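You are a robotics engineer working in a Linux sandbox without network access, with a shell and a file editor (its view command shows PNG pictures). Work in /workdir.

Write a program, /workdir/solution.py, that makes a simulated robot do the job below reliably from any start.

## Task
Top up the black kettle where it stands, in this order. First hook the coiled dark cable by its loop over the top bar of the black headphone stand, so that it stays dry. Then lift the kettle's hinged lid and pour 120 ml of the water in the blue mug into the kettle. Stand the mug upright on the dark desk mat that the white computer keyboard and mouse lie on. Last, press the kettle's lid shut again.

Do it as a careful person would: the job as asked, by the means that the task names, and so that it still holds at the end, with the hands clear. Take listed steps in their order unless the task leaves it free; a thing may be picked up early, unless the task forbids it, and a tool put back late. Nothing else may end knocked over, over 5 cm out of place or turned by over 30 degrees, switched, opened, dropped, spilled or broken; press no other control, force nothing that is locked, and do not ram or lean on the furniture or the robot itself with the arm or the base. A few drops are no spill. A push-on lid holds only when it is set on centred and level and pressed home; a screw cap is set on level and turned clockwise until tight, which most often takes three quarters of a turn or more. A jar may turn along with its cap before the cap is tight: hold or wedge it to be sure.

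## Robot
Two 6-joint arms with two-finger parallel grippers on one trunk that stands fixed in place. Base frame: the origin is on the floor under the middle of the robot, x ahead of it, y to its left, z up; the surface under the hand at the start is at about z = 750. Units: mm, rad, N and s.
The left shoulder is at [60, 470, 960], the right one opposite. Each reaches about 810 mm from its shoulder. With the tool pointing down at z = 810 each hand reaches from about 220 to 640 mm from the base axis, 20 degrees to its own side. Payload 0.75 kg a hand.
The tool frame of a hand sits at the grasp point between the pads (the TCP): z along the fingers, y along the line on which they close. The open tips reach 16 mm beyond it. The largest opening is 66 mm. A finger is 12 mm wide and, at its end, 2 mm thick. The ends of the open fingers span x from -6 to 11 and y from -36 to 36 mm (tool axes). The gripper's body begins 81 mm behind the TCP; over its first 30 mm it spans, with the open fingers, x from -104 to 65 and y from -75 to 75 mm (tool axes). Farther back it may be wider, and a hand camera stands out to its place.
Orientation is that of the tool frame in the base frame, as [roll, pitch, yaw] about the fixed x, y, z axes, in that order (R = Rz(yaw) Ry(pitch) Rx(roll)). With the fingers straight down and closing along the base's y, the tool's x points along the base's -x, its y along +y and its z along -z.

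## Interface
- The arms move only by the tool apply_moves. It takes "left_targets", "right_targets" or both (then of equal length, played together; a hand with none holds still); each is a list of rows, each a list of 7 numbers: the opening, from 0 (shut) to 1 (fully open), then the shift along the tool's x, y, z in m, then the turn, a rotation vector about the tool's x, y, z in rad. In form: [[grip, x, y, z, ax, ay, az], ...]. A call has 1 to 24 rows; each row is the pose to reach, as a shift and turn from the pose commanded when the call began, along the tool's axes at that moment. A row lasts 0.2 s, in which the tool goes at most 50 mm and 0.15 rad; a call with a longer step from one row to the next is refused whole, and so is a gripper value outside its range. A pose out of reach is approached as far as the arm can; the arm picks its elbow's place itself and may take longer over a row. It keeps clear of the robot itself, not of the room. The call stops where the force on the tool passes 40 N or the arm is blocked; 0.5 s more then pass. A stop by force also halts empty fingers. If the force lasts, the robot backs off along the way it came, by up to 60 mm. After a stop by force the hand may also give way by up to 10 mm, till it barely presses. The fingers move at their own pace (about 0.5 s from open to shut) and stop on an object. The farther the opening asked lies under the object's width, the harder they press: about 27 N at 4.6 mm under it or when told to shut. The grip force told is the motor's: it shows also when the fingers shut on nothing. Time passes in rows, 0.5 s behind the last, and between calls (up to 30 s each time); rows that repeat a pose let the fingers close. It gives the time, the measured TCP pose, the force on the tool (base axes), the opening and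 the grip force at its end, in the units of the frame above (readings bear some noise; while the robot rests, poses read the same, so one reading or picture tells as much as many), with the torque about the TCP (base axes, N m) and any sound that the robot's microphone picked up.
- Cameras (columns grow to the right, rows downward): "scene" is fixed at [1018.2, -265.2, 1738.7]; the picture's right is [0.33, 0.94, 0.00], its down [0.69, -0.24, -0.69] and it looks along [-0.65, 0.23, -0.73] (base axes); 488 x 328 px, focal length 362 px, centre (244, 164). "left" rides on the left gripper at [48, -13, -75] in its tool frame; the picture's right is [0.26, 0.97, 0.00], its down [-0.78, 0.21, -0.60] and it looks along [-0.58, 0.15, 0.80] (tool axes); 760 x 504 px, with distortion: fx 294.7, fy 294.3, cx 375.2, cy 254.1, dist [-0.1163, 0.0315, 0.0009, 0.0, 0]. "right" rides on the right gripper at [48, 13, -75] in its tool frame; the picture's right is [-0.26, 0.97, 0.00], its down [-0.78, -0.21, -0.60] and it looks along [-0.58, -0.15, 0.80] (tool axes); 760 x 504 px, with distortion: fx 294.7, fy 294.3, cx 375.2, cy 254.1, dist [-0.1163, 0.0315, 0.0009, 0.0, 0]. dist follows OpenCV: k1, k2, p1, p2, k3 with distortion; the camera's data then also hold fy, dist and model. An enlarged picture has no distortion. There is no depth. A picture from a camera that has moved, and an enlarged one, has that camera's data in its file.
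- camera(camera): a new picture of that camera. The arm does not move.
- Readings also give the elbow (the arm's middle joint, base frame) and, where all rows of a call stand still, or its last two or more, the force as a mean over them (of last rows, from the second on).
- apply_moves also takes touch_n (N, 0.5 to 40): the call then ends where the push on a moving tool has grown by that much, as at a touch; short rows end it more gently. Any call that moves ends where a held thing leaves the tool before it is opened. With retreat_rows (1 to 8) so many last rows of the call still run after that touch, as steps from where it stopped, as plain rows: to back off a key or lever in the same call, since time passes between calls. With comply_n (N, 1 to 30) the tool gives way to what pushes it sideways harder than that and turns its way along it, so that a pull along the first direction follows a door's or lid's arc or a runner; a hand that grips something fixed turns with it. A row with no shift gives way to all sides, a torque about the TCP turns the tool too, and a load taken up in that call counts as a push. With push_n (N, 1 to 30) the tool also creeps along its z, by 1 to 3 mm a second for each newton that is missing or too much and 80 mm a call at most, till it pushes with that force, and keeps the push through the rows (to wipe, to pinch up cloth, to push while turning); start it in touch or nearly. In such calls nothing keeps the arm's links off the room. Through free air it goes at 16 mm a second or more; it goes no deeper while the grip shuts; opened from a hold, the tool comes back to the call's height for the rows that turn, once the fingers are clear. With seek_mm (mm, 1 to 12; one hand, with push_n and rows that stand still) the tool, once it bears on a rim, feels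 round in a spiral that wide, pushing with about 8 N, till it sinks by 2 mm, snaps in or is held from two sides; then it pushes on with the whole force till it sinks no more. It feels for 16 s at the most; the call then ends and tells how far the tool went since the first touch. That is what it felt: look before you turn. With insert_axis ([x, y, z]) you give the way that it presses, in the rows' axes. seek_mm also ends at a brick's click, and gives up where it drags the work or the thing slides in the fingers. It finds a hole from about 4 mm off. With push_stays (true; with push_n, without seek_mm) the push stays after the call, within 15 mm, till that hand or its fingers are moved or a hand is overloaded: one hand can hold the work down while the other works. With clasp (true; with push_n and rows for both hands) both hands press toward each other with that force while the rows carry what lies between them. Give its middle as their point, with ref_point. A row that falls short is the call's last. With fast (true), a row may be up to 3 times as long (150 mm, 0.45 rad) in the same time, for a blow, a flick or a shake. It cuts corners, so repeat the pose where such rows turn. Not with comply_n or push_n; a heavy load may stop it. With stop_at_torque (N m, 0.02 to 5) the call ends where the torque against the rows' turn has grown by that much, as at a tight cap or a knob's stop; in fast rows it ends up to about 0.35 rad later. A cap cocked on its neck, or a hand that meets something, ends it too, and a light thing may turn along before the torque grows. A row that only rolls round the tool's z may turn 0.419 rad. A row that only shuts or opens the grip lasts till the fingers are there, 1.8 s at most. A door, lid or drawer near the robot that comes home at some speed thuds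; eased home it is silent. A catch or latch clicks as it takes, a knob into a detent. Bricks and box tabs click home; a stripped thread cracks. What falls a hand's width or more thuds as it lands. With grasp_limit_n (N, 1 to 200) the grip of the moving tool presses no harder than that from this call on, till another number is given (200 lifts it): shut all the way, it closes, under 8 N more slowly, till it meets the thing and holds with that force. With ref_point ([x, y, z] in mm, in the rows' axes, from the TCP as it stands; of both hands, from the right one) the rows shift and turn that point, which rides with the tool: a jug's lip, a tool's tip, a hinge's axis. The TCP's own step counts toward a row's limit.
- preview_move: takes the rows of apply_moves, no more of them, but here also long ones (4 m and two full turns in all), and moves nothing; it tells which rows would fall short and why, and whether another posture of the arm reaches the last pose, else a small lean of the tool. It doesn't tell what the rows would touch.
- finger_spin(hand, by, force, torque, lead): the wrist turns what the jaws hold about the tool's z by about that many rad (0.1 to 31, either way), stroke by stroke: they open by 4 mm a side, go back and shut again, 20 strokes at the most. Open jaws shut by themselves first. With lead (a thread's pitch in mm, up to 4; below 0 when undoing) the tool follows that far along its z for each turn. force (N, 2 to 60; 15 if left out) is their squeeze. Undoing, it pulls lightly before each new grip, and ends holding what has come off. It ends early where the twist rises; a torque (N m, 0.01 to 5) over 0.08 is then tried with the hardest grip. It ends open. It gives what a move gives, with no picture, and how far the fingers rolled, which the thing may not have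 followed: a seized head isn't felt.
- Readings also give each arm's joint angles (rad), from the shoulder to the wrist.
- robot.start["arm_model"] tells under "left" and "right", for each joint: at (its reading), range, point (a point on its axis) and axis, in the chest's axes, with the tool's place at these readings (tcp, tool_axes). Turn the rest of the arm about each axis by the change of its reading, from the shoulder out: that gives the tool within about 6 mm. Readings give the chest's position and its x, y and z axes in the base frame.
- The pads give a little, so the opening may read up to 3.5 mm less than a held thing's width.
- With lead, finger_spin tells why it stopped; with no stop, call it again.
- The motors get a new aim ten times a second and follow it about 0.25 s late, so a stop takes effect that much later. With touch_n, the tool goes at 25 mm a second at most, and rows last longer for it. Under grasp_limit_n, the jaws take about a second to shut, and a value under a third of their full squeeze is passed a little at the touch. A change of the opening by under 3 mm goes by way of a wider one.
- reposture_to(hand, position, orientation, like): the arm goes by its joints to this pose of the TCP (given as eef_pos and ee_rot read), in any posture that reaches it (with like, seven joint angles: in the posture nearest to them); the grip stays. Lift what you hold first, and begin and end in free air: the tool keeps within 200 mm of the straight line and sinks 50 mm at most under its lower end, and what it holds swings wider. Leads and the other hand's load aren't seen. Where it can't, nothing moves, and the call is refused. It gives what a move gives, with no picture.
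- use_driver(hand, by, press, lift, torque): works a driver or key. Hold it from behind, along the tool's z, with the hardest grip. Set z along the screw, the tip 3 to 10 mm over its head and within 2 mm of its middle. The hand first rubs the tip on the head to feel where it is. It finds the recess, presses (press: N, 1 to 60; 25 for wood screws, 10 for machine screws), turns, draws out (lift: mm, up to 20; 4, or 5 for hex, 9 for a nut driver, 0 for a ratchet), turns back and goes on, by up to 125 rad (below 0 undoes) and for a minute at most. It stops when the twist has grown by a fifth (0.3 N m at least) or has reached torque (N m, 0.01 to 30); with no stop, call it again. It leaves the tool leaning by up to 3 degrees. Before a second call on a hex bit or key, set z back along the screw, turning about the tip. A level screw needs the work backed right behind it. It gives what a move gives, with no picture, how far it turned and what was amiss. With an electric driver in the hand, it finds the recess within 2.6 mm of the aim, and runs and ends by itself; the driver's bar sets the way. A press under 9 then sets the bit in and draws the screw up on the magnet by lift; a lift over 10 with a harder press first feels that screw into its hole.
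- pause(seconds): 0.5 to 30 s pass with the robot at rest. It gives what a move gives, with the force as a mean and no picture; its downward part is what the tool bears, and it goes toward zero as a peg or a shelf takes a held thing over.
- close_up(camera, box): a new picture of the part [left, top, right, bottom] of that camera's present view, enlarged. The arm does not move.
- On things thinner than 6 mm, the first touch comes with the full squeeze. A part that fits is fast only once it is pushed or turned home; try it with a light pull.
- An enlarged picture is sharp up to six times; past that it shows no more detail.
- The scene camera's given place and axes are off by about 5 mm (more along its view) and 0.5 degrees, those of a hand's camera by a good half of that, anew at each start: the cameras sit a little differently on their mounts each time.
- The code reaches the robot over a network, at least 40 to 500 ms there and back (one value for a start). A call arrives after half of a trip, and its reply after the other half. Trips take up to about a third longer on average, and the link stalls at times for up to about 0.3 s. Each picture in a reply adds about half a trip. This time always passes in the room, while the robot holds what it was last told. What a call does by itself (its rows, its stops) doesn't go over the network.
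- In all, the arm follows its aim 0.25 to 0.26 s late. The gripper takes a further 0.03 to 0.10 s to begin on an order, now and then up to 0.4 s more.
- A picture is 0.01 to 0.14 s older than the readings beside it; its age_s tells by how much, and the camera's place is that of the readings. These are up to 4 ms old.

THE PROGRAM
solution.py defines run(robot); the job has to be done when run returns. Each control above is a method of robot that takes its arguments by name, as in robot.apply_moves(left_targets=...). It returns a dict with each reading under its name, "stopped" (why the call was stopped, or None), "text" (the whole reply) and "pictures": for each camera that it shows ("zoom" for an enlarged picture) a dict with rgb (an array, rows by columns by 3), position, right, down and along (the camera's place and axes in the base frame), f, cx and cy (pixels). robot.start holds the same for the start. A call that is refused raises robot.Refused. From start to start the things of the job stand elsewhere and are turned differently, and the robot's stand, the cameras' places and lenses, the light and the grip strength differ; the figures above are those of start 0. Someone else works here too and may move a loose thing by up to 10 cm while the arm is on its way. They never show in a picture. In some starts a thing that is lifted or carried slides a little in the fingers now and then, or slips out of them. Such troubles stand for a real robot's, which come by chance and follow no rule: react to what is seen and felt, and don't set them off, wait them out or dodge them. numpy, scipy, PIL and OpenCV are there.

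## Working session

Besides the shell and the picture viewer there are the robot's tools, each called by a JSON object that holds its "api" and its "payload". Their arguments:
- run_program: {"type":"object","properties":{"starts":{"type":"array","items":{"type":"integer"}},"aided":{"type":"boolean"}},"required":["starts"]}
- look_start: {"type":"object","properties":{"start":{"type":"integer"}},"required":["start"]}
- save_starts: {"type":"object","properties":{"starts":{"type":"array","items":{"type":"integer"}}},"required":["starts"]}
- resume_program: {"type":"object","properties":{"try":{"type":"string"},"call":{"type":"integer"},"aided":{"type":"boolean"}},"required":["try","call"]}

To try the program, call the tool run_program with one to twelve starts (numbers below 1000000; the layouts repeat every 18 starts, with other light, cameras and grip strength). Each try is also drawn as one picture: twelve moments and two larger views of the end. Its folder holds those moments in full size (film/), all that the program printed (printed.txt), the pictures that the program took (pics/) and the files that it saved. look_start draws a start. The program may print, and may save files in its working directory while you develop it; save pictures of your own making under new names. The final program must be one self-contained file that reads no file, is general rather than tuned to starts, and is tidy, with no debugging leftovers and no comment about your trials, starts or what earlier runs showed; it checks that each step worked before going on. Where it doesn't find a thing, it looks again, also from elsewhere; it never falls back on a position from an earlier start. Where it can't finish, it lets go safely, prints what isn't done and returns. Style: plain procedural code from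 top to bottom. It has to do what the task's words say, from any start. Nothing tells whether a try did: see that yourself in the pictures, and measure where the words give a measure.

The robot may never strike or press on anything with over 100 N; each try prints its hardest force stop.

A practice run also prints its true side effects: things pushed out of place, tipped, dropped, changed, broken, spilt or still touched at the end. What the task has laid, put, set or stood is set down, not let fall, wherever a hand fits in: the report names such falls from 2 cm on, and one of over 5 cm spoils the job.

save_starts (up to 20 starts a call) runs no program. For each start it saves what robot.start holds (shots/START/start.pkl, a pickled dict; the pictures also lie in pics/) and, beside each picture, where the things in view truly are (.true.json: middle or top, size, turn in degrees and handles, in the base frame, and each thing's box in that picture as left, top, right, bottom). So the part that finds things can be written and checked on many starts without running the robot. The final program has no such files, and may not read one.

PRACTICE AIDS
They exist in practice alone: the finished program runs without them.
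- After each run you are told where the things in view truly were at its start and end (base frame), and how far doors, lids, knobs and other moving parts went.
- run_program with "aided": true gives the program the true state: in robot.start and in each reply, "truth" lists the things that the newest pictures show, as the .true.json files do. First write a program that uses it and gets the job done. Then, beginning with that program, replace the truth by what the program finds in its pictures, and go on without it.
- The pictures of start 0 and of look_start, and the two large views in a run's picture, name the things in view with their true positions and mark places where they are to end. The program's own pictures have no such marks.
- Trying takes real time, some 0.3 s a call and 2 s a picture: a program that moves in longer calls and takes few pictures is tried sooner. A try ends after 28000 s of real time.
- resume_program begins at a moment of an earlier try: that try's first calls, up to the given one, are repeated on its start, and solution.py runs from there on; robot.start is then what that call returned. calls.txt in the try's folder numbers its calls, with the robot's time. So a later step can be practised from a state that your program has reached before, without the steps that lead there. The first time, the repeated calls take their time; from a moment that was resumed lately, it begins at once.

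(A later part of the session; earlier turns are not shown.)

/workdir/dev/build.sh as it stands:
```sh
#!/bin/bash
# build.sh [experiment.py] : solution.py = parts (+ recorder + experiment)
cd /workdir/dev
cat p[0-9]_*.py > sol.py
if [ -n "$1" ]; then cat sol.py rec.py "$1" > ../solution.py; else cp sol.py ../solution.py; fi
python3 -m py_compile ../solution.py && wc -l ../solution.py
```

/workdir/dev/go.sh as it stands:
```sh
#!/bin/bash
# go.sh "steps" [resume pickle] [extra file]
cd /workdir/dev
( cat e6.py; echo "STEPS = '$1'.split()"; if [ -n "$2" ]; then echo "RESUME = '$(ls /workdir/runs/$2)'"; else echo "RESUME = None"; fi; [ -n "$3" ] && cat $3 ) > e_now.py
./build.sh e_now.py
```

```bash
cd /workdir/dev; cat p4_plan.py p5_look.py p6_cable.py
```

```text
# ---------------------------------------------------------------- keeping clear
# Arms and what they hold are sets of balls: rows of x, y, z and radius.

FINGER = np.array([(x, 1.2 - 0.075 * z + r, z, r) for z in (14, 9, 2, -8, -21, -37, -56) for r in [3.5 - 0.157 * z]
                   for x in np.linspace(0.33 * z - 10.3 + r, 15.5 - 0.47 * z - r, 3)])
PALM = np.array([(x, y, -83, 16) for x in (-11, 16) for y in (-61, -37, -12, 12, 37, 61)]
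                + [(50, y, -80, 19) for y in (-18, 18)] + [(-5, 0, z, 41) for z in (-120, -160, -200)]
                + [(-85, y, z, 27) for y in (-10, 10) for z in (-108, -128)] + [(-50, 0, -135, 28)], float)
LOADS = {"mug": np.array([(0, 0, z, 40) for z in (35, 55, 68)] + [(*p, 9) for p in spaced(arc(32, 88), 16)[0]]
                         + [(*p, 9) for p in spaced(arc(32, 8), 16)[0]] + [(*a, 8) for a, _, _ in MUG.rods]),
         "cable": np.array([(*p, 6) for p in spaced(arc(COIL, COIL_Z), 9)[0]]
                           + [(x, y, 6, 7) for x in (44, 56, 68, 80) for y in (-12, 12)])}
PLATFORM = np.array([182, 842])   # the front and the top of the robot's stand


def finger_balls(width):
    one = FINGER + [0, width / 2, 0, 0]
    return np.vstack([one, one * [1, -1, 1, 1]])


def carried(pose, balls):
    at = placed(pose, balls[:, :3])
    return np.concatenate([at, np.broadcast_to(balls[:, 3:], at.shape[:-1] + (1,))], -1)


def arm_balls(arm, q):
    """Balls of the hand's body, the forearm and the upper arm."""
    shoulder, elbow, _, tool = links(arm, q)
    return np.concatenate([carried(tool, PALM), carried(elbow, np.array([(0, 0, z, 38.0) for z in range(0, 300, 45)])),
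                           carried(shoulder, np.array([(0, 0, z, 42.0) for z in (170, 235)]))], -2)


def obstacles(w, lid=None):
    """The things in the room by name, as (shape, pose)."""
    held = [arm.load.name for arm in w.arms.values() if arm.load]
    found = {name: (SHAPES[name], pose) for name, pose in w.things.items() if name not in held}
    if "kettle" in found:
        found["lid"] = (LID, lid_pose(w.things["kettle"], w.lid if lid is None else lid))
    return found


def room_left(w, arm, balls, skip=()):
    """Least distance, over the last but one axis, of balls from everything that isn't skipped."""
    at, radius = balls[..., :3], balls[..., 3]
    over = np.stack([at[..., 0] - PLATFORM[0], at[..., 2] - PLATFORM[1]], -1)
    free = np.minimum(np.linalg.norm(over.clip(min=0), axis=-1), np.hypot(at[..., 0] + 60, at[..., 1]) - 90)
    if "desk" not in skip:
        free = np.minimum(free, at[..., 2] - DESK)
    if w.mat is not None:
        free = np.minimum(free, np.maximum(w.mat.clutter[cell_of(at)], at[..., 2] - DESK - 45))
    for other in w.arms.values():
        free = np.minimum(free, np.linalg.norm(at - other.shoulder + 30 * Z, axis=-1) - 85)
        if other is not arm:
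            _, elbow, _, tool = links(other, joints_now(other))
            bulk = [carried(tool, np.array([(0, 0, -30, 70.0), (-20, 0, -120, 105)])),
                    carried(elbow, np.array([(0, 0, z, 55.0) for z in (0, 80, 160, 240)]))]
            if other.load:
                bulk.append(carried(tool @ other.load.pose, np.array([(10, 0, 45, 80.0)])))
            for *centre, size in np.vstack(bulk):
                free = np.minimum(free, np.linalg.norm(at - centre, axis=-1) - size)
    for name, (shape, pose) in obstacles(w).items():
        if name not in skip:
            local = placed(inverse(pose), at)
            near = np.linalg.norm(local - shape.middle, axis=-1) < shape.size + radius + 50
            free[near] = np.minimum(free[near], distance_to(shape, local[near]))
    return np.minimum((free - radius).min(-1), 50)


def clearance(w, arm, q, width=None, touched=(), load=None, skip=()):
    """Room around the arm; the fingers and the load may meet what is `touched`, and nothing minds what is skipped."""
    tool, load = tool_at(arm, q), load or arm.load
    front = carried(tool, finger_balls(arm.opening if width is None else width))
    if load:
        front = np.concatenate([front, carried(tool @ load.pose, LOADS[load.name])], -2)
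        skip = (*skip, load.name)
    return np.minimum(room_left(w, arm, front, (*touched, *skip)), room_left(w, arm, arm_balls(arm, q), skip))


def joint_path(arm, poses):
    """Joint angles along rows of poses, and the least room that each row leaves the joints (below 0: no way)."""
    q, room = joints_for(arm, poses)
    jump = np.abs(np.diff(q, axis=-2)).max((-1, -2))
    return q, np.where(jump < 1.0, room.min(-1), -1)


def tilt_of(pose):
    return np.arccos(np.clip(pose[..., 2, 2], -1, 1))


def mug_tilt(arm, q):
    if arm.load and arm.load.name == "mug":
        return tilt_of(tool_at(arm, q) @ arm.load.pose)
    return np.zeros(q.shape[:-1])


def righted(mug, share=1.0):
    """The mug's pose with a share of its tilt taken out, turning about the middle of its rim."""
    top = mug[:3, 3] + MUG_HEIGHT * mug[:3, 2]
    return shift(top) @ turn(unit(np.cross(mug[:3, 2], Z)), share * tilt_of(mug)) @ shift(-top) @ mug


def route(w, arm, goal, margin=25.0):
    """A joint path through free air to a goal: straight if that is clear, else by two random trees."""
    start = joints_now(arm)
    ends = np.array([start, goal])
    end_room, end_joints, end_tilt = clearance(w, arm, ends), joint_room(arm, ends), mug_tilt(arm, ends)

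    def clear(path):
        away = np.abs(path[:, None] - ends).max(-1)
        return ((joint_room(arm, path) >= np.minimum(0, (end_joints - 0.01 + 0.1 * away).min(1))).all()
                and (mug_tilt(arm, path) <= np.maximum(12 * DEG, (end_tilt + 0.01 - 0.25 * away).max(1))).all()
                and (clearance(w, arm, path) >= np.minimum(margin, (end_room - 1 + 40 * away).min(1))).all())
    if clear(joint_line(start, goal)):
        return joint_line(start, goal)
    random, trees = np.random.default_rng(0), [[(start, None)], [(goal, None)]]

    def nearest(tree, q):
        return min(tree, key=lambda node: np.abs((node[0] - q) * [3, 3, 2, 1, 1, 0.5]).sum())
    for count in range(1500):
        ours, theirs = trees[count % 2], trees[1 - count % 2]
        aim = start + random.random() * (goal - start) + random.normal(size=6) * [0.4, 0.5, 0.5, 0.6, 0.6, 0.6]
        node = nearest(ours, aim)
        q = node[0] + (aim - node[0]) * min(1, random.uniform(0.1, 0.6) / np.abs(aim - node[0]).max())
        if mug_tilt(arm, q) > 8 * DEG:
            mug = tool_at(arm, q) @ arm.load.pose
            q = joints_for(arm, righted(mug, random.uniform(0.2, 1)) @ inverse(arm.load.pose))[0]
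        if not clear(joint_line(node[0], q)):
            continue
        ours.append((q, node))
        meeting = nearest(theirs, q)
        if clear(joint_line(q, meeting[0])):
            way = []
            for node in (ours[-1], meeting)[::1 - 2 * (count % 2)]:
                way.reverse()
                while node:
                    way.append(node[0])
                    node = node[1]
            path, at = [], 0
            while at < len(way) - 1:
                ahead = next(k for k in range(len(way) - 1, at, -1) if k == at + 1 or clear(joint_line(way[at], way[k])))
                path.append(joint_line(way[at], way[ahead]))
                at = ahead
            return np.vstack(path)
    return None


def travel(w, arm, goal, pace=45.0):
    """Goes through free air to a joint goal; tells whether it got there."""
    path = route(w, arm, goal)
    if path is None:
        path = route(w, arm, goal, 12.0)
    return path is not None and not follow(w, arm, path, pace)


def glide(w, arm, poses, pace=15.0, **options):
    """Takes the tool along straight lines through poses; tells why it didn't get there, if so."""
    poses = [tool_now(arm), *np.reshape(poses, (-1, 4, 4))]
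    dense = np.vstack([between(a, b, int(max(np.multiply(gap(a, b), (0.2, 30)))) + 2)[1:] for a, b in zip(poses, poses[1:])])
    q, room = joints_for(arm, dense)
    if room.min() < -3.5 * DEG or np.abs(np.diff(np.vstack([joints_now(arm), q]), axis=0)).max() > 0.7:
        return "out of reach"
    return follow(w, arm, q, pace, **options)


# ---------------------------------------------------------------- choosing poses, and looking again

def grid(*axes):
    """All combinations of angles given in degrees."""
    return [part.ravel() * DEG for part in np.meshgrid(*axes, indexing="ij")]


def ranked(worth, count):
    """Indices of the best few that are possible at all."""
    best = np.argsort(-worth)[:count]
    return best[np.isfinite(worth[best])]


def ease(room, enough):
    """A cost for too little room: 0 with enough of it, -1 with none, and impossible below that."""
    return np.where(room > 0, -(1 - np.minimum(room / enough, 1)) ** 2, -np.inf)


SURE = 0.27   # the support from which a thing counts as seen


def nearest_arm(w, name):
    return min(w.arms.values(), key=lambda arm: np.linalg.norm(arm.shoulder - w.things[name][:3, 3]))


def rest(w, arm):
    if not (travel(w, arm, rest_joints(arm)) or travel(w, arm, rest_joints(arm))):
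        raise RuntimeError(f"the {arm.hand} arm finds no way back")


def watch(w, arm, target, distance, elevations=(50, 65, 80), bearings=range(0, 360, 30)):
    """A view of a target by the hand's camera from one of these directions; None if the arm can't get there."""
    bearing, elevation, roll = grid(bearings, elevations, np.arange(0, 360, 30))
    toward = np.cos(elevation)[:, None] * heading(bearing) + np.sin(elevation)[:, None] * Z
    q, room = joints_for(arm, aimed(target + distance * toward, target, roll))
    sight = target + np.linspace(0.5, 1, 4)[:, None] * distance * toward[:, None]
    blocked = distance_to(KETTLE, placed(inverse(w.things["kettle"]), sight)).min(-1) < 25 if "kettle" in w.things else 0
    worth = ease(room, 15 * DEG) + ease(clearance(w, arm, q) - 15, 25) - 0.15 * np.abs(q - joints_now(arm)).max(-1) - blocked
    for k in ranked(worth, 3):
        if travel(w, arm, q[k], 20 if arm.load else 45):
            return take(w, arm.hand)
    return None


def confirm(w, name, view):
    """Fits a thing anew to a close view; tells whether it is still about where it was."""
    pose = fit_standing(w, name, [view], w.things[name], (7, 4, 2.5, 1.5), (8, 8, 2, 0.1))
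    seen = support([view], parts_of(w, name, pose), blockers_for(w, name), 1.5) > SURE
    if name == "mug":
        rim, share = fit_rim(view, pose, (5, 3, 1.5), 0.002)
        pose[:3, 3], seen = rim[:3, 3], share > 0.2
    if seen:
        w.things[name] = pose
    return seen


def look_for(w, arm, name):
    """Finds a thing near where it was last: from where the hand is, and then from other sides."""
    near = w.things[name][:3, 3]
    middle = near + SHAPES[name].middle[2] * Z
    for bearings in (None, range(0, 360, 30), (60, 90, 120), (240, 270, 300), (150, 180, 210, 330, 0, 30)):
        view = take(w, arm.hand) if bearings is None else watch(w, arm, middle, 150 + SHAPES[name].size, bearings=bearings)
        if view:
            pose, share = search(w, name, [view], near)
            if share > SURE + 0.05:
                w.things[name] = pose
                return
    raise RuntimeError(f"the {name} can't be found")


def find_things(w):
    """Finds the mat and the things in the survey, and takes further views while anything is missing."""
    spots = [(x, y, DESK + 60) for x in (330, 520) for y in (-380, 280, -120, 60)]
    while True:
        if w.mat is None:
            w.mat = find_mat(w)
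            if w.mat:
                calibrate(w)
        for name in ("kettle", "mug", "stand", "cable"):
            if name not in w.things:
                pose, share = search(w, name, w.views)
                if share > SURE:
                    w.things[name] = pose
        missing = [name for name in ("kettle", "mug", "stand", "cable") if name not in w.things] + ["mat"] * (w.mat is None)
        if not missing:
            return
        if not spots:
            raise RuntimeError("can't find the " + " or the ".join(missing))
        for spot in (spots.pop(0), spots.pop(0)):
            arm = w.arms["left" if spot[1] > 0 else "right"]
            goal = joints_for(arm, aimed(np.array([spot[0] - 60, 0.7 * spot[1] - 110 * arm.side, 1100]), spot, 0.0))[0]
            if not follow(w, arm, joint_line(joints_now(arm), goal), 45):
                w.views.append(take(w, arm.hand))
            follow(w, arm, joint_line(joints_now(arm), rest_joints(arm)), 45)


def close_in(w, arm, name, stages):
    """Takes the hand through poses given in a thing's axes, looking before each whether the thing is still there."""
    if not travel(w, arm, joints_for(arm, w.things[name] @ stages[0])[0]):
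        return False
    way = []
    for number, stage in enumerate(stages[1:], 2):
        way.append(tool_now(arm))
        if (not confirm(w, name, take(w, arm.hand))
                or glide(w, arm, w.things[name] @ stage, 10, learn=number < len(stages))
                or gap(tool_now(arm), w.things[name] @ stage)[0] > 9):
            glide(w, arm, way[::-1], 12, learn=False)
            return False
    return True


# ---------------------------------------------------------------- the cable

COIL_OPENING, COIL_RELEASE = 38.0, 19.0
THREAD = np.array([(98, 0, 288), (82, 0, 281), (66, 0, 272), (52, 0, 264), (38, 0, 261), (26, 0, 257)], float)


def cable_grasps():
    """Tool poses in the cable's axes with one finger inside the coil and the tips just over the desk."""
    around, tilt, flip = grid(np.arange(45, 316, 15), (-42, -35, -25, -12, 0, 12, 25, 35, 42), (0, 180))
    poses = (shift(COIL * heading(around)) @ turn(Z, around - np.pi / 2) @ turn(Y, np.pi + tilt) @ turn(Z, flip)
             @ shift(-1.5, 0, -11))
    lowest = placed(poses, np.array([[-5.0, 0, 16], [8, 0, 16]]))[..., 2].min(-1)
    return shift(0, 0, 1.0 - lowest) @ poses


def threadings(stand):
    """Rows of the cable's poses that take its loop over the tip of the bar, and the cost of each row."""
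    face, spin, lean, skew = grid((-90, 90), np.arange(0, 360, 20), (0, 12, 24), (-24, -12, 0, 12, 24))
    facing = turn(Z, skew) @ turn(Y, face - lean) @ turn(Z, spin) @ shift(0, 0, -COIL_Z)
    askew = np.hypot(lean - 12 * DEG, skew) / (30 * DEG)
    return stand @ shift(THREAD) @ facing[:, None], -0.5 * askew ** 2 - 0.1 * (1 + facing[:, 2, 0]) ** 2


def hangings(w, arm, holds, count):
    """For poses of the cable in the hand: the best worth of hanging it, and the tool's poses for that."""
    rows, liking = threadings(w.things["stand"])
    tools = inverse(holds)
    poses = rows @ (shift(4 * unit(tools[:, :3, 3] * [1, 1, 0])) @ tools)[:, None, None]
    leave = poses[:, :, -1:] @ shift(0, 0, np.array([-15.0, -35, -60]))
    q, room = joint_path(arm, np.concatenate([poses, leave], 2))
    worth = liking + ease(room, 15 * DEG)
    best = np.full(len(holds), -np.inf), np.zeros((len(holds), len(THREAD), 4, 4))
    for k, hold in enumerate(holds):
        tried = ranked(worth[k], count)
        if len(tried):
            way, load = q[k, tried], SimpleNamespace(name="cable", pose=hold)
            total = (worth[k, tried] + ease(clearance(w, arm, way, touched=["stand"], load=load).min(-1) - 5, 20)
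                     + ease(clearance(w, arm, way[:, :len(THREAD)], 12, load=load).min(-1) - 1, 10)
                     + ease(room_left(w, arm, carried(tool_at(arm, way[:, len(THREAD) - 1:]), finger_balls(COIL_RELEASE)),
                                      ["cable"]).min(-1), 12))
            best[0][k], best[1][k] = total.max(), poses[k, tried[total.argmax()]]
    return best


def plan_cable(w, arm):
    """The grasp, in the cable's axes, that is best for both taking it up and hanging it."""
    grasps = cable_grasps()
    q, room = joint_path(arm, shift(0, 0, np.array([0.0, 30, 70])) @ w.things["cable"] @ grasps[:, None])
    fingers = carried(tool_at(arm, q), finger_balls(COIL_OPENING))
    worth = (ease(room, 12 * DEG) + ease(room_left(w, arm, arm_balls(arm, q)).min(-1) - 4, 20)
             + ease(room_left(w, arm, fingers, ["cable", "desk"]).min(-1) - 3, 15))
    tried = ranked(worth, 150)
    if not len(tried):
        return None
    total = worth[tried] + hangings(w, arm, inverse(grasps[tried]), 40)[0]
    return grasps[tried[total.argmax()]] if np.isfinite(total.max()) else None


def take_cable(w, arm):
    """Tries to pinch the coil and lift it; tells whether the hand has it."""
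    grasp = plan_cable(w, arm)
    if grasp is None:
        return False
    arm.opening = COIL_OPENING
    if not close_in(w, arm, "cable", shift(0, 0, np.array([75.0, 28, -1])) @ grasp):
        return False
    hold = inverse(tool_now(arm)) @ w.things["cable"]
    if not 3 < grip(w, arm, 0) < 18:
        grip(w, arm, COIL_OPENING)
    glide(w, arm, shift(0, 0, 70) @ tool_now(arm), 12)
    if 3 < arm.width < 18:
        arm.load = SimpleNamespace(name="cable", pose=hold)
    return arm.load is not None


def seat_cable(arm, view):
    """Fits the way that the coil sits in the fingers; tells whether it is still there."""
    def moved(x):
        return view.tool @ shift(x[3:]) @ twist(np.r_[x[:3], 0, 0, 0]) @ arm.load.pose
    if arm.width < 3:
        return False
    pose = moved(fit_outline([view], lambda x: [(CABLE, moved(x))], [0.08, 0.15, 0.12, 3, 1.5, 3], (5, 3, 2)))
    if support([view], [(CABLE, pose)], (), 1.5) > SURE:
        arm.load.pose = inverse(view.tool) @ pose
    return True


def thread_cable(w, arm):
    """Tries to take the loop over the bar and let it go there; tells whether it got that far."""
    seat_cable(arm, take(w, arm.hand))
    worth, poses = hangings(w, arm, arm.load.pose[None], 400)
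    if not np.isfinite(worth[0]):
        return False
    loops = inverse(w.things["stand"]) @ poses[0] @ arm.load.pose
    if not travel(w, arm, joints_for(arm, poses[0, 0])[0], 30):
        return False
    for ahead in (loops[:2], loops[2:]):
        view, before = take(w, arm.hand), tool_now(arm)
        if not seat_cable(arm, view) or not confirm(w, "stand", view):
            return False
        way = w.things["stand"] @ ahead @ inverse(arm.load.pose)
        if glide(w, arm, way, 8) or gap(tool_now(arm), way[-1])[0] > 10 or arm.width < 3:
            glide(w, arm, np.concatenate([way[-2::-1], [before]]), 8, learn=False)
            return False
    grip(w, arm, COIL_RELEASE)
    arm.load = None
    del w.things["cable"]
    glide(w, arm, tool_now(arm) @ shift(0, 0, -60), 8)
    return True


def hanging_support(w, view):
    """How well a view shows the cable's loop around the bar, hanging in the likeliest way."""
    def hung(x):
        return (w.things["stand"] @ shift(x[0], x[1], BAR + BAR_RADIUS) @ turn(Z, x[2]) @ turn(Y, x[3] + np.pi / 2)
                @ shift(COIL - COIL_HALF, 0, 0) @ turn(Z, x[4]) @ shift(0, 0, -COIL_Z))
    guesses = [np.array([along, 0, swing * DEG, 0, spin * DEG])
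               for along, swing, spin in product(range(-20, 60, 8), (-45, -22, 0, 22, 45), (-35, 0, 35))]
    guesses.sort(key=lambda x: -support([view], [(CABLE, hung(x))], (), 4))
    fits = [guess + fit_outline([view], lambda x: [(CABLE, hung(guess + x))], [5, 4, 0.2, 0.15, 0.3], (5, 3, 2)) for guess in guesses[:3]]
    return max(support([view], [(CABLE, hung(x))], (), 1.5) for x in fits)


def cable_hangs(w, arm):
    """Looks at the bar, from more than one side if need be."""
    stand = w.things["stand"]
    facing = np.arctan2(stand[1, 0], stand[0, 0]) / DEG
    for sides in ((-40, -20, 0, 20, 40, 145, 215), (-55, -35, 125, 145), (35, 55, 215, 235)):
        view = watch(w, arm, placed(stand, np.array([[20, 0, BAR - 25]]))[0], 130, (0, 15, 30, 45), facing + np.array(sides))
        if view and confirm(w, "stand", view) and hanging_support(w, view) > SURE:
            return True
    return False


def hang_cable(w):
    arm = nearest_arm(w, "stand")
    for _ in range(6):
        if arm.load or take_cable(w, arm):
            if thread_cable(w, arm):
                if cable_hangs(w, arm):
                    return rest(w, arm)
                w.things["cable"] = shift(w.things["stand"][:3, 3])
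            elif arm.width > 3:
                look_for(w, arm, "stand")
                continue
        arm.load = None
        look_for(w, arm, "cable")
    raise RuntimeError("the cable doesn't get onto the bar")
```

```bash
cd /workdir/dev; cat p7_lid.py p8_mug.py p9_run.py
```

```text
# ---------------------------------------------------------------- the lid

KNOB_OPENING, LID_WIDE = 48.0, 70 * DEG


def swings(w, arm, first, last):
    """The best way to take the knob from one angle of the lid to another: its worth and (around, tilt, tilt at the end)."""
    around, tilt, slip = grid(np.arange(0, 360, 15), np.arange(-60, 61, 12), np.arange(-60, 61, 15))
    keep = np.abs(tilt + slip) < 65 * DEG
    choices = np.column_stack([around, tilt, tilt + slip])[keep]
    angles = np.linspace(first, last, 6)
    poses = knob_poses(w.things["kettle"], choices, angles)
    back = shift(0, 0, np.array([-25.0, -50]))
    q, room = joint_path(arm, np.concatenate([poses[:, :1] @ back[::-1], poses, poses[:, -1:] @ back], 1))
    askew = np.abs(np.sin(choices[:, 0]))
    worth = ease(room, 15 * DEG) - 0.25 * askew ** 2 - 0.3 * (choices[:, 1:] ** 2).sum(1) - 0.2 * slip[keep] ** 2
    tried = ranked(worth, 150)
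    if not len(tried):
        return -np.inf, None
    total, known = worth[tried], w.lid
    for column, w.lid in enumerate(np.r_[first, first, angles, last, last]):
        total = (total + ease(clearance(w, arm, q[tried, column], KNOB_OPENING, touched=["lid"]) - 3, 15) / 4)
    w.lid = known
    return total.max(), choices[tried[total.argmax()]]


def knob_poses(kettle, choices, angles):
    """Tool poses that hold the knob at each angle of the lid, while it swivels between the pads."""
    share = (angles - angles[0]) / (angles[-1] - angles[0])
    tilt = choices[..., 1:2] + (choices[..., 2:] - choices[..., 1:2]) * share
    return lid_pose(kettle, angles) @ shift(KNOB) @ turn(Z, choices[..., :1]) @ turn(Y, np.pi + tilt) @ shift(-1.5, 0, -3)


def see_lid(w, arm):
    """Looks at the kettle from above and finds its place and the angle of its lid."""
    for attempt in range(3):
        view = watch(w, arm, w.things["kettle"][:3, 3] + (RIM + 30) * Z, 150 + 30 * attempt, (35, 50, 65))
        if view is None:
            continue
        kettle = fit_kettle(w, view)
        if kettle:
            return
        look_for(w, arm, "kettle")
    raise RuntimeError("the kettle's lid can't be seen")


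def fit_kettle(w, view):
    def parts(x):
        kettle = shift(x[:3]) @ w.things["kettle"] @ turn(Z, x[3])
        return [(KETTLE, kettle), (LID, lid_pose(kettle, angle + x[4]))]
    body = [(KETTLE, w.things["kettle"])]
    angle = max(np.arange(0, 86, 4) * DEG, key=lambda a: support([view], [(LID, lid_pose(w.things["kettle"], a))], body, 4))
    x = fit_outline([view], parts, [8, 8, 2, 0.1, 0.1], (7, 4, 2.5, 1.5), blockers_for(w, "kettle"))
    if support([view], parts(x), blockers_for(w, "kettle"), 1.5) < SURE:
        return False
    w.things["kettle"], w.lid = parts(x)[0][1], angle + x[4]
    return True


def swing_lid(w, last):
    """Tries to take the lid by its knob to an angle, and lets go; gives the arm, with the tool's pose at the knob if it got there."""
    plans = {hand: swings(w, arm, w.lid, last) for hand, arm in w.arms.items()}
    arm = w.arms[max(plans, key=lambda hand: plans[hand][0])]
    worth, choice = plans[arm.hand]
    if not np.isfinite(worth):
        raise RuntimeError("neither arm can work the kettle's lid")
    for other in w.arms.values():
        if other is not arm:
            rest(w, other)
    poses = knob_poses(np.eye(4), choice, np.linspace(w.lid, last, 12))
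    arm.opening = KNOB_OPENING
    if close_in(w, arm, "kettle", poses[0] @ shift(0, 0, np.array([-75.0, -35, 0]))):
        if 15 < grip(w, arm, 0, grasp_limit_n=10) < 29 and not glide(w, arm, w.things["kettle"] @ poses[1:], 8, learn=False):
            w.lid = last
        grip(w, arm, KNOB_OPENING, grasp_limit_n=200)
        glide(w, arm, tool_now(arm) @ shift(0, 0, -50), 10)
    return arm


def open_lid(w):
    for _ in range(4):
        arm = swing_lid(w, LID_OPEN - 2 * DEG)
        see_lid(w, arm)
        if w.lid > LID_WIDE:
            return rest(w, arm)
    raise RuntimeError("the kettle's lid doesn't open")


def press_lid(w, arm):
    """Presses the knob straight down with the shut fingertips."""
    tilt, around = grid((0, 12, 24), np.arange(0, 360, 15))
    tips = shift(KNOB + 3 * Z) @ turn(Z, around) @ turn(Y, np.pi + tilt) @ shift(-1.5, 0, -16)
    stages = shift(0, 0, np.array([50.0, 15, 2])) @ tips[:, None]
    q, room = joint_path(arm, w.things["kettle"] @ stages)
    worth = ease(room, 25 * DEG) + ease(clearance(w, arm, q, 0, touched=["lid"]).min(-1) - 3, 15) - 2 * tilt ** 2
    arm.opening = 0
    for k in ranked(worth - 0.1 * np.abs(q[:, 0] - joints_now(arm)).max(-1), 1):
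        if close_in(w, arm, "kettle", stages[k]):
            over = tool_now(arm)
            glide(w, arm, shift(0, 0, -10) @ over, 2, learn=False)
            glide(w, arm, shift(0, 0, 50) @ over, 10)


def shut_lid(w):
    for _ in range(4):
        arm = swing_lid(w, 0.0) if w.lid > 8 * DEG else nearest_arm(w, "kettle")
        if w.lid <= 8 * DEG:
            press_lid(w, arm)
        see_lid(w, arm)
        if w.lid < 2.5 * DEG:
            return rest(w, arm)
    raise RuntimeError("the kettle's lid doesn't shut")


# ---------------------------------------------------------------- the mug

TOP_UP, BRIM = 120.0, 9.0   # ml to pour, and ml that stay heaped behind the lip
RIM_OPENING, RIM_TILT = 44.0, 35 * DEG
POUR_TILTS = np.array([35, 47, 58, 68, 76]) * DEG


def rim_holds():
    """Poses of the mug in the tool's axes when its wall is pinched from a slant, with either finger inside."""
    around, side = grid(np.arange(40, 321, 20), (-90, 90))
    return (shift(4.8, 34.3 * np.sign(side), -11.5) @ turn(Y, np.pi - RIM_TILT) @ turn(Z, -side - around)
            @ shift(0, 0, -MUG_HEIGHT))


def pouring(kettle, choices, tilts):
    """The mug's poses as it tips; a choice is the bearing, the lip's angle from the handle and the lip's least height."""
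    toward, lip, least = np.moveaxis(np.asarray(choices)[..., None], -2, 0)
    before = np.interp(tilts, np.array([0, 40, 80]) * DEG, (35, 16, 18))
    above = np.maximum(np.interp(tilts, np.array([0, 30, 45, 60, 80]) * DEG, (115, 88, 62, 44, 30)), least)
    return (shift(placed(kettle, np.array([[-10, 0, RIM]]))[0]) @ turn(Z, toward) @ shift(-before, 0, above) @ turn(Y, tilts)
            @ shift(-MUG_BORE - 2, 0, -MUG_HEIGHT) @ turn(Z, -lip))


def pourings(w, arm, holds, count):
    """For poses of the mug in the hand: the best worth of pouring from it, and the choice for that."""
    toward, aside, least = grid(np.arange(0, 360, 10), np.arange(-60, 61, 15), np.array([30, 55, 80, 105]) / DEG)
    best = np.full(len(holds), -np.inf), np.zeros((len(holds), 3))
    for k, (hold, tool) in enumerate(zip(holds, inverse(holds))):
        choices = np.column_stack([toward, wrap(np.arctan2(tool[1, 3], tool[0, 3]) + np.pi + aside), least])
        q, room = joint_path(arm, pouring(w.things["kettle"], choices, POUR_TILTS) @ tool)
        worth = ease(room, 12 * DEG) - 0.2 * aside ** 2 - (least / 130) ** 2 + ease(np.abs(choices[:, 1]) - 30 * DEG, 20 * DEG)
        tried = ranked(worth, count)
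        if len(tried):
            load = SimpleNamespace(name="mug", pose=hold)
            total = (worth[tried] + 1.5 * ease(clearance(w, arm, q[tried], 14, touched=["kettle"], load=load).min(-1) - 6, 25)
                     + ease(clearance(w, arm, q[tried], 14, load=load).min(-1) - 2, 10))
            best[0][k], best[1][k] = total.max(), choices[tried[total.argmax()]]
    return best


def settings(w, arm, holds, spots):
    """For poses of the mug in the hand: the best worth of standing it on one of the spots, and its pose there."""
    rows = (shift(spots)[:, None] @ turn(Z, np.arange(0, 360, 15) * DEG)).reshape(-1, 4, 4)
    poses = rows @ inverse(holds)[:, None]
    q, room = joint_path(arm, np.stack([shift(0, 0, 70) @ poses, poses], 2))
    around = room_left(w, arm, carried(rows, LOADS["mug"]), ["desk", "mug"])
    inside = np.abs((rows[:, :3, 3] - w.mat.edge) @ w.mat.inward)
    worth = ease(room, 20 * DEG) + ease(around - 8, 30) + 0.5 * ease(inside - MUG_RADIUS, 50)
    best = np.full(len(holds), -np.inf), np.zeros((len(holds), 4, 4))
    for k in range(len(holds)):
        tried = ranked(worth[k], 25)
        if len(tried):
            total = worth[k, tried] + ease(clearance(w, arm, q[k, tried], RIM_OPENING, skip=["mug"]).min(-1) - 8, 25)
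            best[0][k], best[1][k] = total.max(), rows[tried[total.argmax()]]
    return best


def desk_spots(w, depths):
    """Places for the mug at these distances behind the mat's edge, or before it."""
    along = np.arange(w.mat.ends[0] + 80, w.mat.ends[1] - 80, 30)[:, None] * np.cross(Z, w.mat.inward)
    spots = np.vstack([w.mat.edge + depth * w.mat.inward + along for depth in depths])
    spots[:, 2] = surface_height(w, spots)
    return spots


def on_mat(w):
    return desk_spots(w, (58, 75, 95))


def grasps_at(w, arm, mugs):
    """The rim grasps, in the mug's axes, and their worth for each of the mug's poses."""
    grasps = inverse(rim_holds())
    q, room = joint_path(arm, shift(0, 0, np.array([0.0, 45, 95])) @ mugs[..., None, None, :, :] @ grasps[:, None])
    worth, able = ease(room, 12 * DEG), room > 0
    worth[able] += ease(clearance(w, arm, q[able], RIM_OPENING, skip=["mug"]).min(-1) - 4, 20)
    return grasps, worth


def plan_mug(w, arm, spots, pours, mug=None):
    """The best worth and grasp for taking the mug up, perhaps pouring, and standing it on one of the spots."""
    grasps, worth = grasps_at(w, arm, w.things["mug"] if mug is None else mug)
    tried = ranked(worth, 30)
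    if not len(tried):
        return -np.inf, None
    holds = inverse(grasps[tried])
    total = worth[tried] + settings(w, arm, holds, spots)[0] + (pourings(w, arm, holds, 150)[0] if pours else 0)
    return total.max(), grasps[tried[total.argmax()]]


def water_in(level, tilt):
    """Millilitres in the tilted mug when the water stands at this level in its middle."""
    across = np.arange(0.25 - MUG_BORE, MUG_BORE, 0.5)
    depth = np.maximum(np.asarray(level)[..., None] - MUG_FLOOR + across * np.tan(tilt)[..., None], 0)
    return depth @ np.sqrt(MUG_BORE ** 2 - across ** 2) / 1000


def tilt_to_keep(water):
    """The tilt at which the mug stops pouring with so many ml left."""
    tilts = np.arange(85, 20, -0.5) * DEG
    return np.interp(water, water_in(MUG_HEIGHT - MUG_BORE * np.tan(tilts), tilts) + BRIM, tilts)


def gauge(w, arm):
    """Looks into the standing mug from a slant, finds its place and gives the millilitres in it."""
    for bearings in (range(0, 360, 30), (60, 90, 120), (240, 270, 300), (150, 180, 210)):
        view = watch(w, arm, w.things["mug"][:3, 3] + MUG_HEIGHT * Z, 110, (50, 57), bearings)
        if view and not confirm(w, "mug", view):
            look_for(w, arm, "mug")
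        elif view:
            view = zoom_on(w, arm.hand, w.things["mug"][:3, 3] + 60 * Z, 70)
            mug, share = fit_rim(view, w.things["mug"], (4, 2, 1), 0.03)
            level, clarity = water_level(view, mug)
            if share > 0.3 and clarity > 0.035 and tilt_of(mug) < 5 * DEG:
                return water_in(level, 0.0)
    raise RuntimeError("the water in the mug can't be seen")


def turned_to_handle(view, mug):
    """The mug's pose, turned so that its handle lies on blue, if the view shows it."""
    angles = np.arange(-30, 31, 3) * DEG
    handle = MUG.tubes[(MUG.tubes[:, 0] > 48) & (MUG.tubes[:, 2] > 50), :3]
    pixels, seen = project(view, placed(mug @ turn(Z, angles), handle))
    share = ((sample(blue_of(view), pixels) > 0.1) & seen).mean(1)
    return mug @ turn(Z, np.average(angles, weights=share ** 6)) if share.max() > 0.6 else mug


def seat_mug(w, arm):
    """Fits the way that the mug sits in the fingers; tells whether it is still there."""
    view = take(w, arm.hand)
    for reaches in ((10, 6, 3, 1.5), (20, 15, 10, 6, 3, 1.5)):
        mug, share = fit_rim(view, view.tool @ arm.load.pose, reaches)
        if share > 0.25 and arm.width > 2.5:
            w.things["mug"] = turned_to_handle(view, mug)
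            arm.load.pose = inverse(view.tool) @ w.things["mug"]
            return True
    return False


def take_mug(w, arm, spots, pours):
    """Pinches the mug's rim and lifts it, so that it can go on to one of the spots."""
    for _ in range(5):
        worth, grasp = plan_mug(w, arm, spots, pours)
        if not np.isfinite(worth):
            break
        arm.opening = RIM_OPENING
        if close_in(w, arm, "mug", shift(0, 0, np.array([95.0, 42, 0])) @ grasp):
            standing, hold = w.things["mug"], inverse(tool_now(arm)) @ w.things["mug"]
            if 4 < grip(w, arm, 0) < 13:
                arm.load = SimpleNamespace(name="mug", pose=hold)
                glide(w, arm, shift(0, 0, 18) @ tool_now(arm), 4)
                if seat_mug(w, arm) and not glide(w, arm, shift(0, 0, 40) @ righted(w.things["mug"]) @ inverse(arm.load.pose), 8):
                    if seat_mug(w, arm):
                        return
                if arm.width > 2.5:
                    glide(w, arm, standing @ inverse(arm.load.pose), 4, learn=False)
                arm.load, w.things["mug"] = None, standing
            grip(w, arm, RIM_OPENING)
            glide(w, arm, shift(0, 0, 70) @ tool_now(arm), 10)
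        look_for(w, arm, "mug")
    raise RuntimeError("the mug can't be taken up")


def set_mug(w, arm, spots):
    """Stands the held mug on one of the spots and takes the hand off it."""
    worth, places = settings(w, arm, arm.load.pose[None], spots)
    if not (np.isfinite(worth[0]) and travel(w, arm, joints_for(arm, shift(0, 0, 60) @ places[0] @ inverse(arm.load.pose))[0], 18)):
        raise RuntimeError("there is no way to set the mug down")
    for height, pace in ((14, 8), (-4, 2.5)):
        if not seat_mug(w, arm):
            raise RuntimeError("the mug has left the fingers")
        glide(w, arm, shift(0, 0, height) @ places[0] @ inverse(arm.load.pose), pace, learn=height > 0)
    grip(w, arm, RIM_OPENING)
    arm.load, w.things["mug"] = None, places[0]
    glide(w, arm, shift(0, 0, 70) @ tool_now(arm), 8)


def other_arm(w, arm):
    return next(other for other in w.arms.values() if other is not arm)


def kettle_stays(w, arm):
    """Whether the open kettle is still where it was, as the scene camera or else the free hand sees it."""
    kettle = w.things["kettle"]
    view = zoom_on(w, "scene", kettle[:3, 3] + 150 * Z, 170)
    if not (view and fit_kettle(w, view) and w.lid > LID_WIDE and gap(kettle, w.things["kettle"])[0] < 15):
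        w.things["kettle"] = kettle
        see_lid(w, other_arm(w, arm))
        rest(w, other_arm(w, arm))
    if w.lid < LID_WIDE:
        raise RuntimeError("the kettle's lid has fallen")
    if gap(kettle, w.things["kettle"])[0] > 15:
        return False
    w.things["kettle"] = kettle
    return True


def over_kettle(w, arm):
    """Brings the mug to the kettle's mouth, tilted short of spilling; gives the choice of `pouring` for it."""
    for _ in range(4):
        worth, choices = pourings(w, arm, arm.load.pose[None], 400)
        ready = pouring(w.things["kettle"], choices[0], POUR_TILTS[:1])[0]
        if not np.isfinite(worth[0]):
            break
        if travel(w, arm, joints_for(arm, ready @ inverse(arm.load.pose))[0], 18):
            if not seat_mug(w, arm):
                raise RuntimeError("the mug has left the fingers")
            if kettle_stays(w, arm):
                return choices[0]
    raise RuntimeError("the mug can't be brought over the kettle")


def tip(w, arm, choice, tilt):
    """Tips the mug to a tilt and back, briskly, as a slow stream would cling to its side; gives the tilt reached."""
    tilts = np.linspace(POUR_TILTS[0] + 5 * DEG, tilt, 5)
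    poses = pouring(w.things["kettle"], choice, tilts) @ inverse(arm.load.pose)
    q = joints_for(arm, poses)[0]
    if glide(w, arm, poses[0], 5) or gap(tool_now(arm), poses[0])[0] > 8:
        return None
    note(w, w.robot.pause(seconds=1.5))
    if not play(w, arm, q[1:]):
        note(w, w.robot.pause(seconds=2.5))
    reached = tilt_of(tool_now(arm) @ arm.load.pose)
    play(w, arm, q[np.searchsorted(tilts, reached - 3 * DEG).clip(min=1) - 1::-1])
    return reached


def water_held(w, arm):
    """Rights the held mug and gives the millilitres that the hand's camera sees in it, or None."""
    mug = tool_now(arm) @ arm.load.pose
    ways = shift(0, 0, np.arange(0.0, 90, 15))[:, None] @ np.array([righted(mug, share) for share in (0.85, 0.7, 0.55)])
    q, room = joints_for(arm, ways.reshape(-1, 4, 4) @ inverse(arm.load.pose))
    worth = ease(room, 8 * DEG) + ease(clearance(w, arm, q) - 5, 20) - mug_tilt(arm, q)
    for k in ranked(worth, 2):
        if travel(w, arm, q[k], 12):
            note(w, w.robot.pause(seconds=4))
            if not seat_mug(w, arm):
                raise RuntimeError("the mug has left the fingers")
            view = zoom_on(w, arm.hand, w.things["mug"][:3, 3] + 70 * w.things["mug"][:3, 2], 35)
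            level, clarity = water_level(view, w.things["mug"])
            if clarity > 0.02:
                return water_in(level, tilt_of(w.things["mug"]))
    return None


def pour(w, arm, water, keep):
    """Pours from the held mug, with `water` ml in it, till about `keep` ml are left."""
    lag, spare = 0.0, 4.0
    for _ in range(4):
        if water < keep + 6:
            return
        reached = tip(w, arm, over_kettle(w, arm), tilt_to_keep(keep + spare) + lag)
        if reached is None:
            continue
        seen = water_held(w, arm)
        if seen is None:
            return
        if seen < water - 3:
            lag = np.clip(reached - tilt_to_keep(seen), -4 * DEG, 4 * DEG)
        water, spare = seen, 0.0


def pouring_arm(w):
    """The arm that is to pour; where the nearer one can't do it well, that one first stands the mug within the other's reach."""
    near = nearest_arm(w, "mug")
    far = other_arm(w, near)
    worth = plan_mug(w, near, on_mat(w), True)[0]
    if worth > -1.2:
        return near
    spots = desk_spots(w, (-230, -190, -150, -110, -60, 58, 85))
    spots = spots[room_left(w, near, carried(shift(spots), LOADS["mug"][:3]), ["desk", "mug"]) > 35]
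    both = np.minimum(*(grasps_at(w, arm, shift(spots))[1].max(-1) for arm in (near, far)))
    spots = spots[ranked(both, 4)]
    worths = [min(plan_mug(w, far, on_mat(w), True, shift(spot) @ turn(Z, yaw))[0] for yaw in (0.0,)) for spot in spots]
    if not worths or max(worths) < worth + 0.3:
        return near
    relay = spots[np.argmax(worths)][None]
    take_mug(w, near, relay, False)
    set_mug(w, near, relay)
    rest(w, near)
    gauge(w, far)
    return far


def top_up(w):
    full = water = gauge(w, nearest_arm(w, "mug"))
    if full < TOP_UP + 15:
        raise RuntimeError("there is too little water in the mug")
    arm = pouring_arm(w)
    for _ in range(3):
        see_lid(w, arm)
        take_mug(w, arm, on_mat(w), True)
        pour(w, arm, water, full - TOP_UP)
        set_mug(w, arm, on_mat(w))
        water = gauge(w, arm)
        if full - water > TOP_UP - 10 and (w.things["mug"][:3, 3] - w.mat.edge) @ w.mat.inward > MUG_RADIUS:
            print(f"poured {full - water:.0f} ml")
            return rest(w, arm)
    raise RuntimeError(f"only {full - water:.0f} ml are poured")


# ---------------------------------------------------------------- the job

def let_go(w):
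    """Sets down whatever is held and takes the hands away."""
    for arm in w.arms.values():
        try:
            if arm.load and arm.load.name == "mug" and arm.width > 2.5:
                set_mug(w, arm, desk_spots(w, (-200, -150, -100, 58, 85)))
            elif arm.load and arm.width > 2.5:
                lying = w.things["cable"] @ inverse(arm.load.pose)
                if travel(w, arm, joints_for(arm, shift(0, 0, 70) @ lying)[0]) and not glide(w, arm, lying, 8):
                    grip(w, arm, COIL_OPENING)
                    arm.load = None
                    glide(w, arm, shift(0, 0, 70) @ lying)
            if not arm.load:
                rest(w, arm)
        except (RuntimeError, w.robot.Refused) as error:
            print(f"the {arm.hand} hand stays where it is: {error}")


def run(robot):
    steps = [(survey, None), (find_things, None), (hang_cable, "hang the cable"), (open_lid, "open the lid"),
             (top_up, "pour the water and stand the mug on the mat"), (shut_lid, "shut the lid")]
    w = make_world(robot)
    for number, (step, _) in enumerate(steps):
        try:
            step(w)
        except (RuntimeError, robot.Refused) as error:
            print(f"{error}; not done: " + ", ".join(words for _, words in steps[number:] if words))
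            let_go(w)
            return
    print("done")
```

```bash
cd /workdir/dev; cat rec.py pr.sh sh.py u.py lay.py; ls ../runs ../shots | head -80
```

```text
# ======================= development only
import pickle, time, sys, traceback
np.set_printoptions(suppress=True, linewidth=200, precision=2)
class Recorder:
    def __init__(self, robot):
        self.robot, self.start, self.Refused, self.log = robot, robot.start, robot.Refused, []
        self.truth = {}
        self.keep('start', {}, robot.start)
    def keep(self, name, kw, r):
        self.last = r
        for t in r.get('truth', []): self.truth[t['name'] + (' top' if 'top' in t else '')] = t
        self.log.append((name, kw, {k: v for k, v in r.items() if k not in ('pictures', 'scene', 'left', 'right', 'zoom')},
                         {c: {k: v for k, v in p.items() if k != 'rgb'} for c, p in r.get('pictures', {}).items()}))
    def __getattr__(self, name):
        def call(**kw):
            r = getattr(self.robot, name)(**kw)
            self.keep(name, kw, r)
            if r.get('stopped'): print('  STOP call', len(self.log) - 1, r['stopped'])
            for line in r['text'].split('\n'):
                if 'sound' in line or 'hear' in line: print('  SOUND call', len(self.log) - 1, line)
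            return r
        return call
    def save(self):
        pickle.dump(self.log, open('log.pkl', 'wb'))
def dump_world(w, name):
    d = {k: v for k, v in vars(w).items() if k != 'robot'}
    for v in w.views: v.cache = {}
    pickle.dump(d, open(name, 'wb'))
def truth_pose(robot, name):
    key = {'cable': 'coiled cable', 'stand': 'headphone stand top', 'lid': 'kettle lid'}.get(name, name)
    t = robot.truth.get(key)
    return {k: v for k, v in t.items() if k in ('centre', 'top', 'yaw', 'tilt', 'now', 'foot_top_z', 'pivot') or k not in ('name', 'size', 'box', 'handles', 'moves', 'axis', 'shut_open')} if t else None
def status(w, arm, label, *names):
    r = w.robot.last; h = arm.hand
    print(f'[{len(w.robot.log) - 1}]', label, 't', r.get('time'), 'tcp', tool_now(arm)[:3, 3], 'F', r.get(h + '_force'), 'T', r.get(h + '_wrist_torque'), 'w', arm.width, r.get(h + '_finger_force'), *[truth_pose(w.robot, n) for n in names])
def checkpoint(w, name):
    print('CHECKPOINT', name, 'call', len(w.robot.log) - 1)
    w.truth = w.robot.truth
    dump_world(w, name + '.pkl')
def restore(robot, path):
    w = SimpleNamespace(**pickle.load(open(path, 'rb'))); w.robot = robot
    robot.truth.update({k: v for k, v in w.truth.items() if k not in robot.truth})
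    return w
def xyyaw(p): return np.array([p[0, 3], p[1, 3], np.arctan2(p[1, 0], p[0, 0]) / DEG])
#!/bin/bash
sed -E "s/np\.float64\(([^)]*)\)/\1/g; s/array\(//g; s/\]\)/]/g; s/np\.True_/T/g; s/np\.False_/F/g; s/ +/ /g; s/\.0([],}])/\1/g; s/'//g; s/ \(0\.[0-9]s\)//" /workdir/runs/$1*/printed.txt | cut -c1-230
#!/usr/bin/env python3
"""sh.py run call... : the program's views with the things drawn in"""
from u import *
def shots(run): return pickle.load(open(glob.glob(f'/workdir/runs/{run}*')[0] + '/shots.pkl', 'rb'))
def drawn(v, later=None, gamma=0.6):
    src = later or v
    parts = []
    held = [l[0] for l in src.loads.values() if l]
    for n, p in src.things.items():
        if n not in held: parts.append((SHAPES[n], p))
    if 'kettle' in src.things: parts.append((LID, lid_pose(src.things['kettle'], src.lid)))
    if v.camera != 'scene' and src.loads[v.camera]: parts.append((SHAPES[src.loads[v.camera][0]], v.tool @ src.loads[v.camera][1]))
    im = (255 * (v.rgb / 255.) ** gamma).astype(np.uint8)
    for shape, pose in parts:
        for u_, v_ in visible_outline(v, shape, pose)[1]: im[int(round(v_)), int(round(u_))] = (0, 255, 0)
    return im
if __name__ == '__main__':
    S = shots(sys.argv[1]); calls = list(map(int, sys.argv[2:]))
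    ims = [drawn(v, S[min(k + 1, len(S) - 1)] if os.environ.get('LATER') else None) for k, v in enumerate(S) if v.call in calls]
    n = len(ims)
    show(ims, 2 if n <= 4 else 3, 1.0, 1.0 if n <= 4 else 0.72, labels=[str(v.call) for v in S if v.call in calls])
import pickle, sys, os, glob, time, json
from sol import *
from mont import mont
np.set_printoptions(suppress=True, linewidth=200, precision=2)
def load(run, name='world.pkl'):
    return SimpleNamespace(**pickle.load(open(glob.glob(f'/workdir/runs/{run}*')[0] + '/' + name, 'rb')))
def show(ims, cols=2, gamma=0.6, scale=1.0, name='m', labels=None):
    cv2.imwrite(f'/workdir/pics/{name}.png', mont([np.clip(i, 0, 255).astype(np.uint8)[..., ::-1] if i.ndim == 3 else np.clip(i, 0, 255).astype(np.uint8) for i in ims], cols, gamma, scale, labels))
def dots(view, pts, colour=(0, 255, 0), im=None, r=0):
    im = view.rgb.copy() if im is None else im
    px, seen = project(view, np.reshape(pts, (-1, 3)))
    for u, v in px[seen]:
        if r: cv2.circle(im, (int(round(u)), int(round(v))), r, colour, -1)
        else: im[int(round(v)), int(round(u))] = colour
    return im
def plane(view, origin, a, b, ra, rb, res=0.4, tick=20, gamma=0.55):
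    """picture on the plane origin + s*a + t*b; s to the right, t up"""
    s = np.arange(ra[0], ra[1], res); t = np.arange(rb[1], rb[0], -res)
    P = origin + s[None, :, None] * a + t[:, None, None] * b
    px, seen = project(view, P)
    im = (255 * (sample(view.rgb, px) / 255.) ** gamma * seen[..., None]).astype(np.uint8)
    ov = im.copy()
    for v in range(int(np.ceil(ra[0] / tick)) * tick, int(ra[1]), tick):
        x = int(round((v - ra[0]) / res)); cv2.line(ov, (x, 0), (x, len(t)), (0, 255, 255), 1); cv2.putText(im, str(v), (x + 1, len(t) - 3), 0, 0.35, (255, 255, 0), 1)
    for v in range(int(np.ceil(rb[0] / tick)) * tick, int(rb[1]), tick):
        y = int(round((rb[1] - v) / res)); cv2.line(ov, (0, y), (len(s), y), (0, 255, 255), 1); cv2.putText(im, str(v), (1, y - 2), 0, 0.35, (255, 255, 0), 1)
    return cv2.addWeighted(im, 0.8, ov, 0.2, 0)
def true_poses(tr):
    out = {}
    def at(p, yaw): return shift(p[0], p[1], DESK) @ turn(Z, yaw * DEG)
    if 'kettle' in tr:
        out['kettle'] = at(tr['kettle']['centre'], tr['kettle']['yaw']) @ shift(-31.5, 0, 0)
    if 'mug' in tr:
        out['mug'] = at(tr['mug']['centre'], tr['mug']['yaw'])
    if 'coiled cable' in tr:
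        out['cable'] = at(tr['coiled cable']['centre'], tr['coiled cable']['yaw'])
    if 'headphone stand top' in tr:
        out['stand'] = at(tr['headphone stand top']['top'], tr['headphone stand top']['yaw'] - 90)
    return out
def draw(view, parts, blockers=(), gamma=0.6, colour=(0, 255, 0)):
    im = (255 * (view.rgb / 255.) ** gamma).astype(np.uint8)
    for shape, pose in parts:
        for u, v in visible_outline(view, shape, pose, blockers)[1]: cv2.circle(im, (int(round(u)), int(round(v))), 1, colour, -1)
    return im
def xyyaw(p): return np.array([p[0, 3], p[1, 3], np.arctan2(p[1, 0], p[0, 0]) / DEG])
OFF = {'kettle': 0, 'mug': -19, 'stand': -10.5, 'cable': -22}
def truth_of(tr): return {k: p @ shift(OFF[k], 0, 0) for k, p in true_poses(tr).items()}
from u import *
def layout(n):
    start = pickle.load(open(f'/workdir/shots/{n}/start.pkl', 'rb'))
    tr = {}
    for f in glob.glob(f'/workdir/shots/{n}/pics/*.true.json'):
        for t in json.load(open(f))['things']: tr[t['name'] + (' top' if 'top' in t else '')] = t
    w = make_world(SimpleNamespace(start=start))
    w.things = truth_of(tr)
    if 'desk mat' in tr:
        c = tr['desk mat']['centre']
        w.mat = SimpleNamespace(edge=np.array(c) - 163 * heading(-1 * DEG), inward=heading(-1 * DEG), free=185)
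    for arm in w.arms.values():
        arm.motors = rest_joints(arm); arm.read = tool_at(arm, arm.motors)
    w.truth = tr
    return w
if __name__ == '__main__':
    for n in range(18):
        w = layout(n)
        print(n, {k: xyyaw(p).round().astype(int).tolist() for k, p in w.things.items()}, w.mat and w.mat.edge[0].round())
../runs:
002_start0
003_start4
003_start7
004_start0
004_start15
005_start0
006_start0
007_start0
008_start0
009_start0
010_start0
011_start0
012_start0
013_start2

../shots:
0
1
10
11
12
13
14
15
16
17
2
3
4
5
6
7
8
9
```

```bash
cd /workdir/dev; ./go.sh "survey find_things hang_cable open_lid top_up shut_lid"
```

```text
1879 ../solution.py
```

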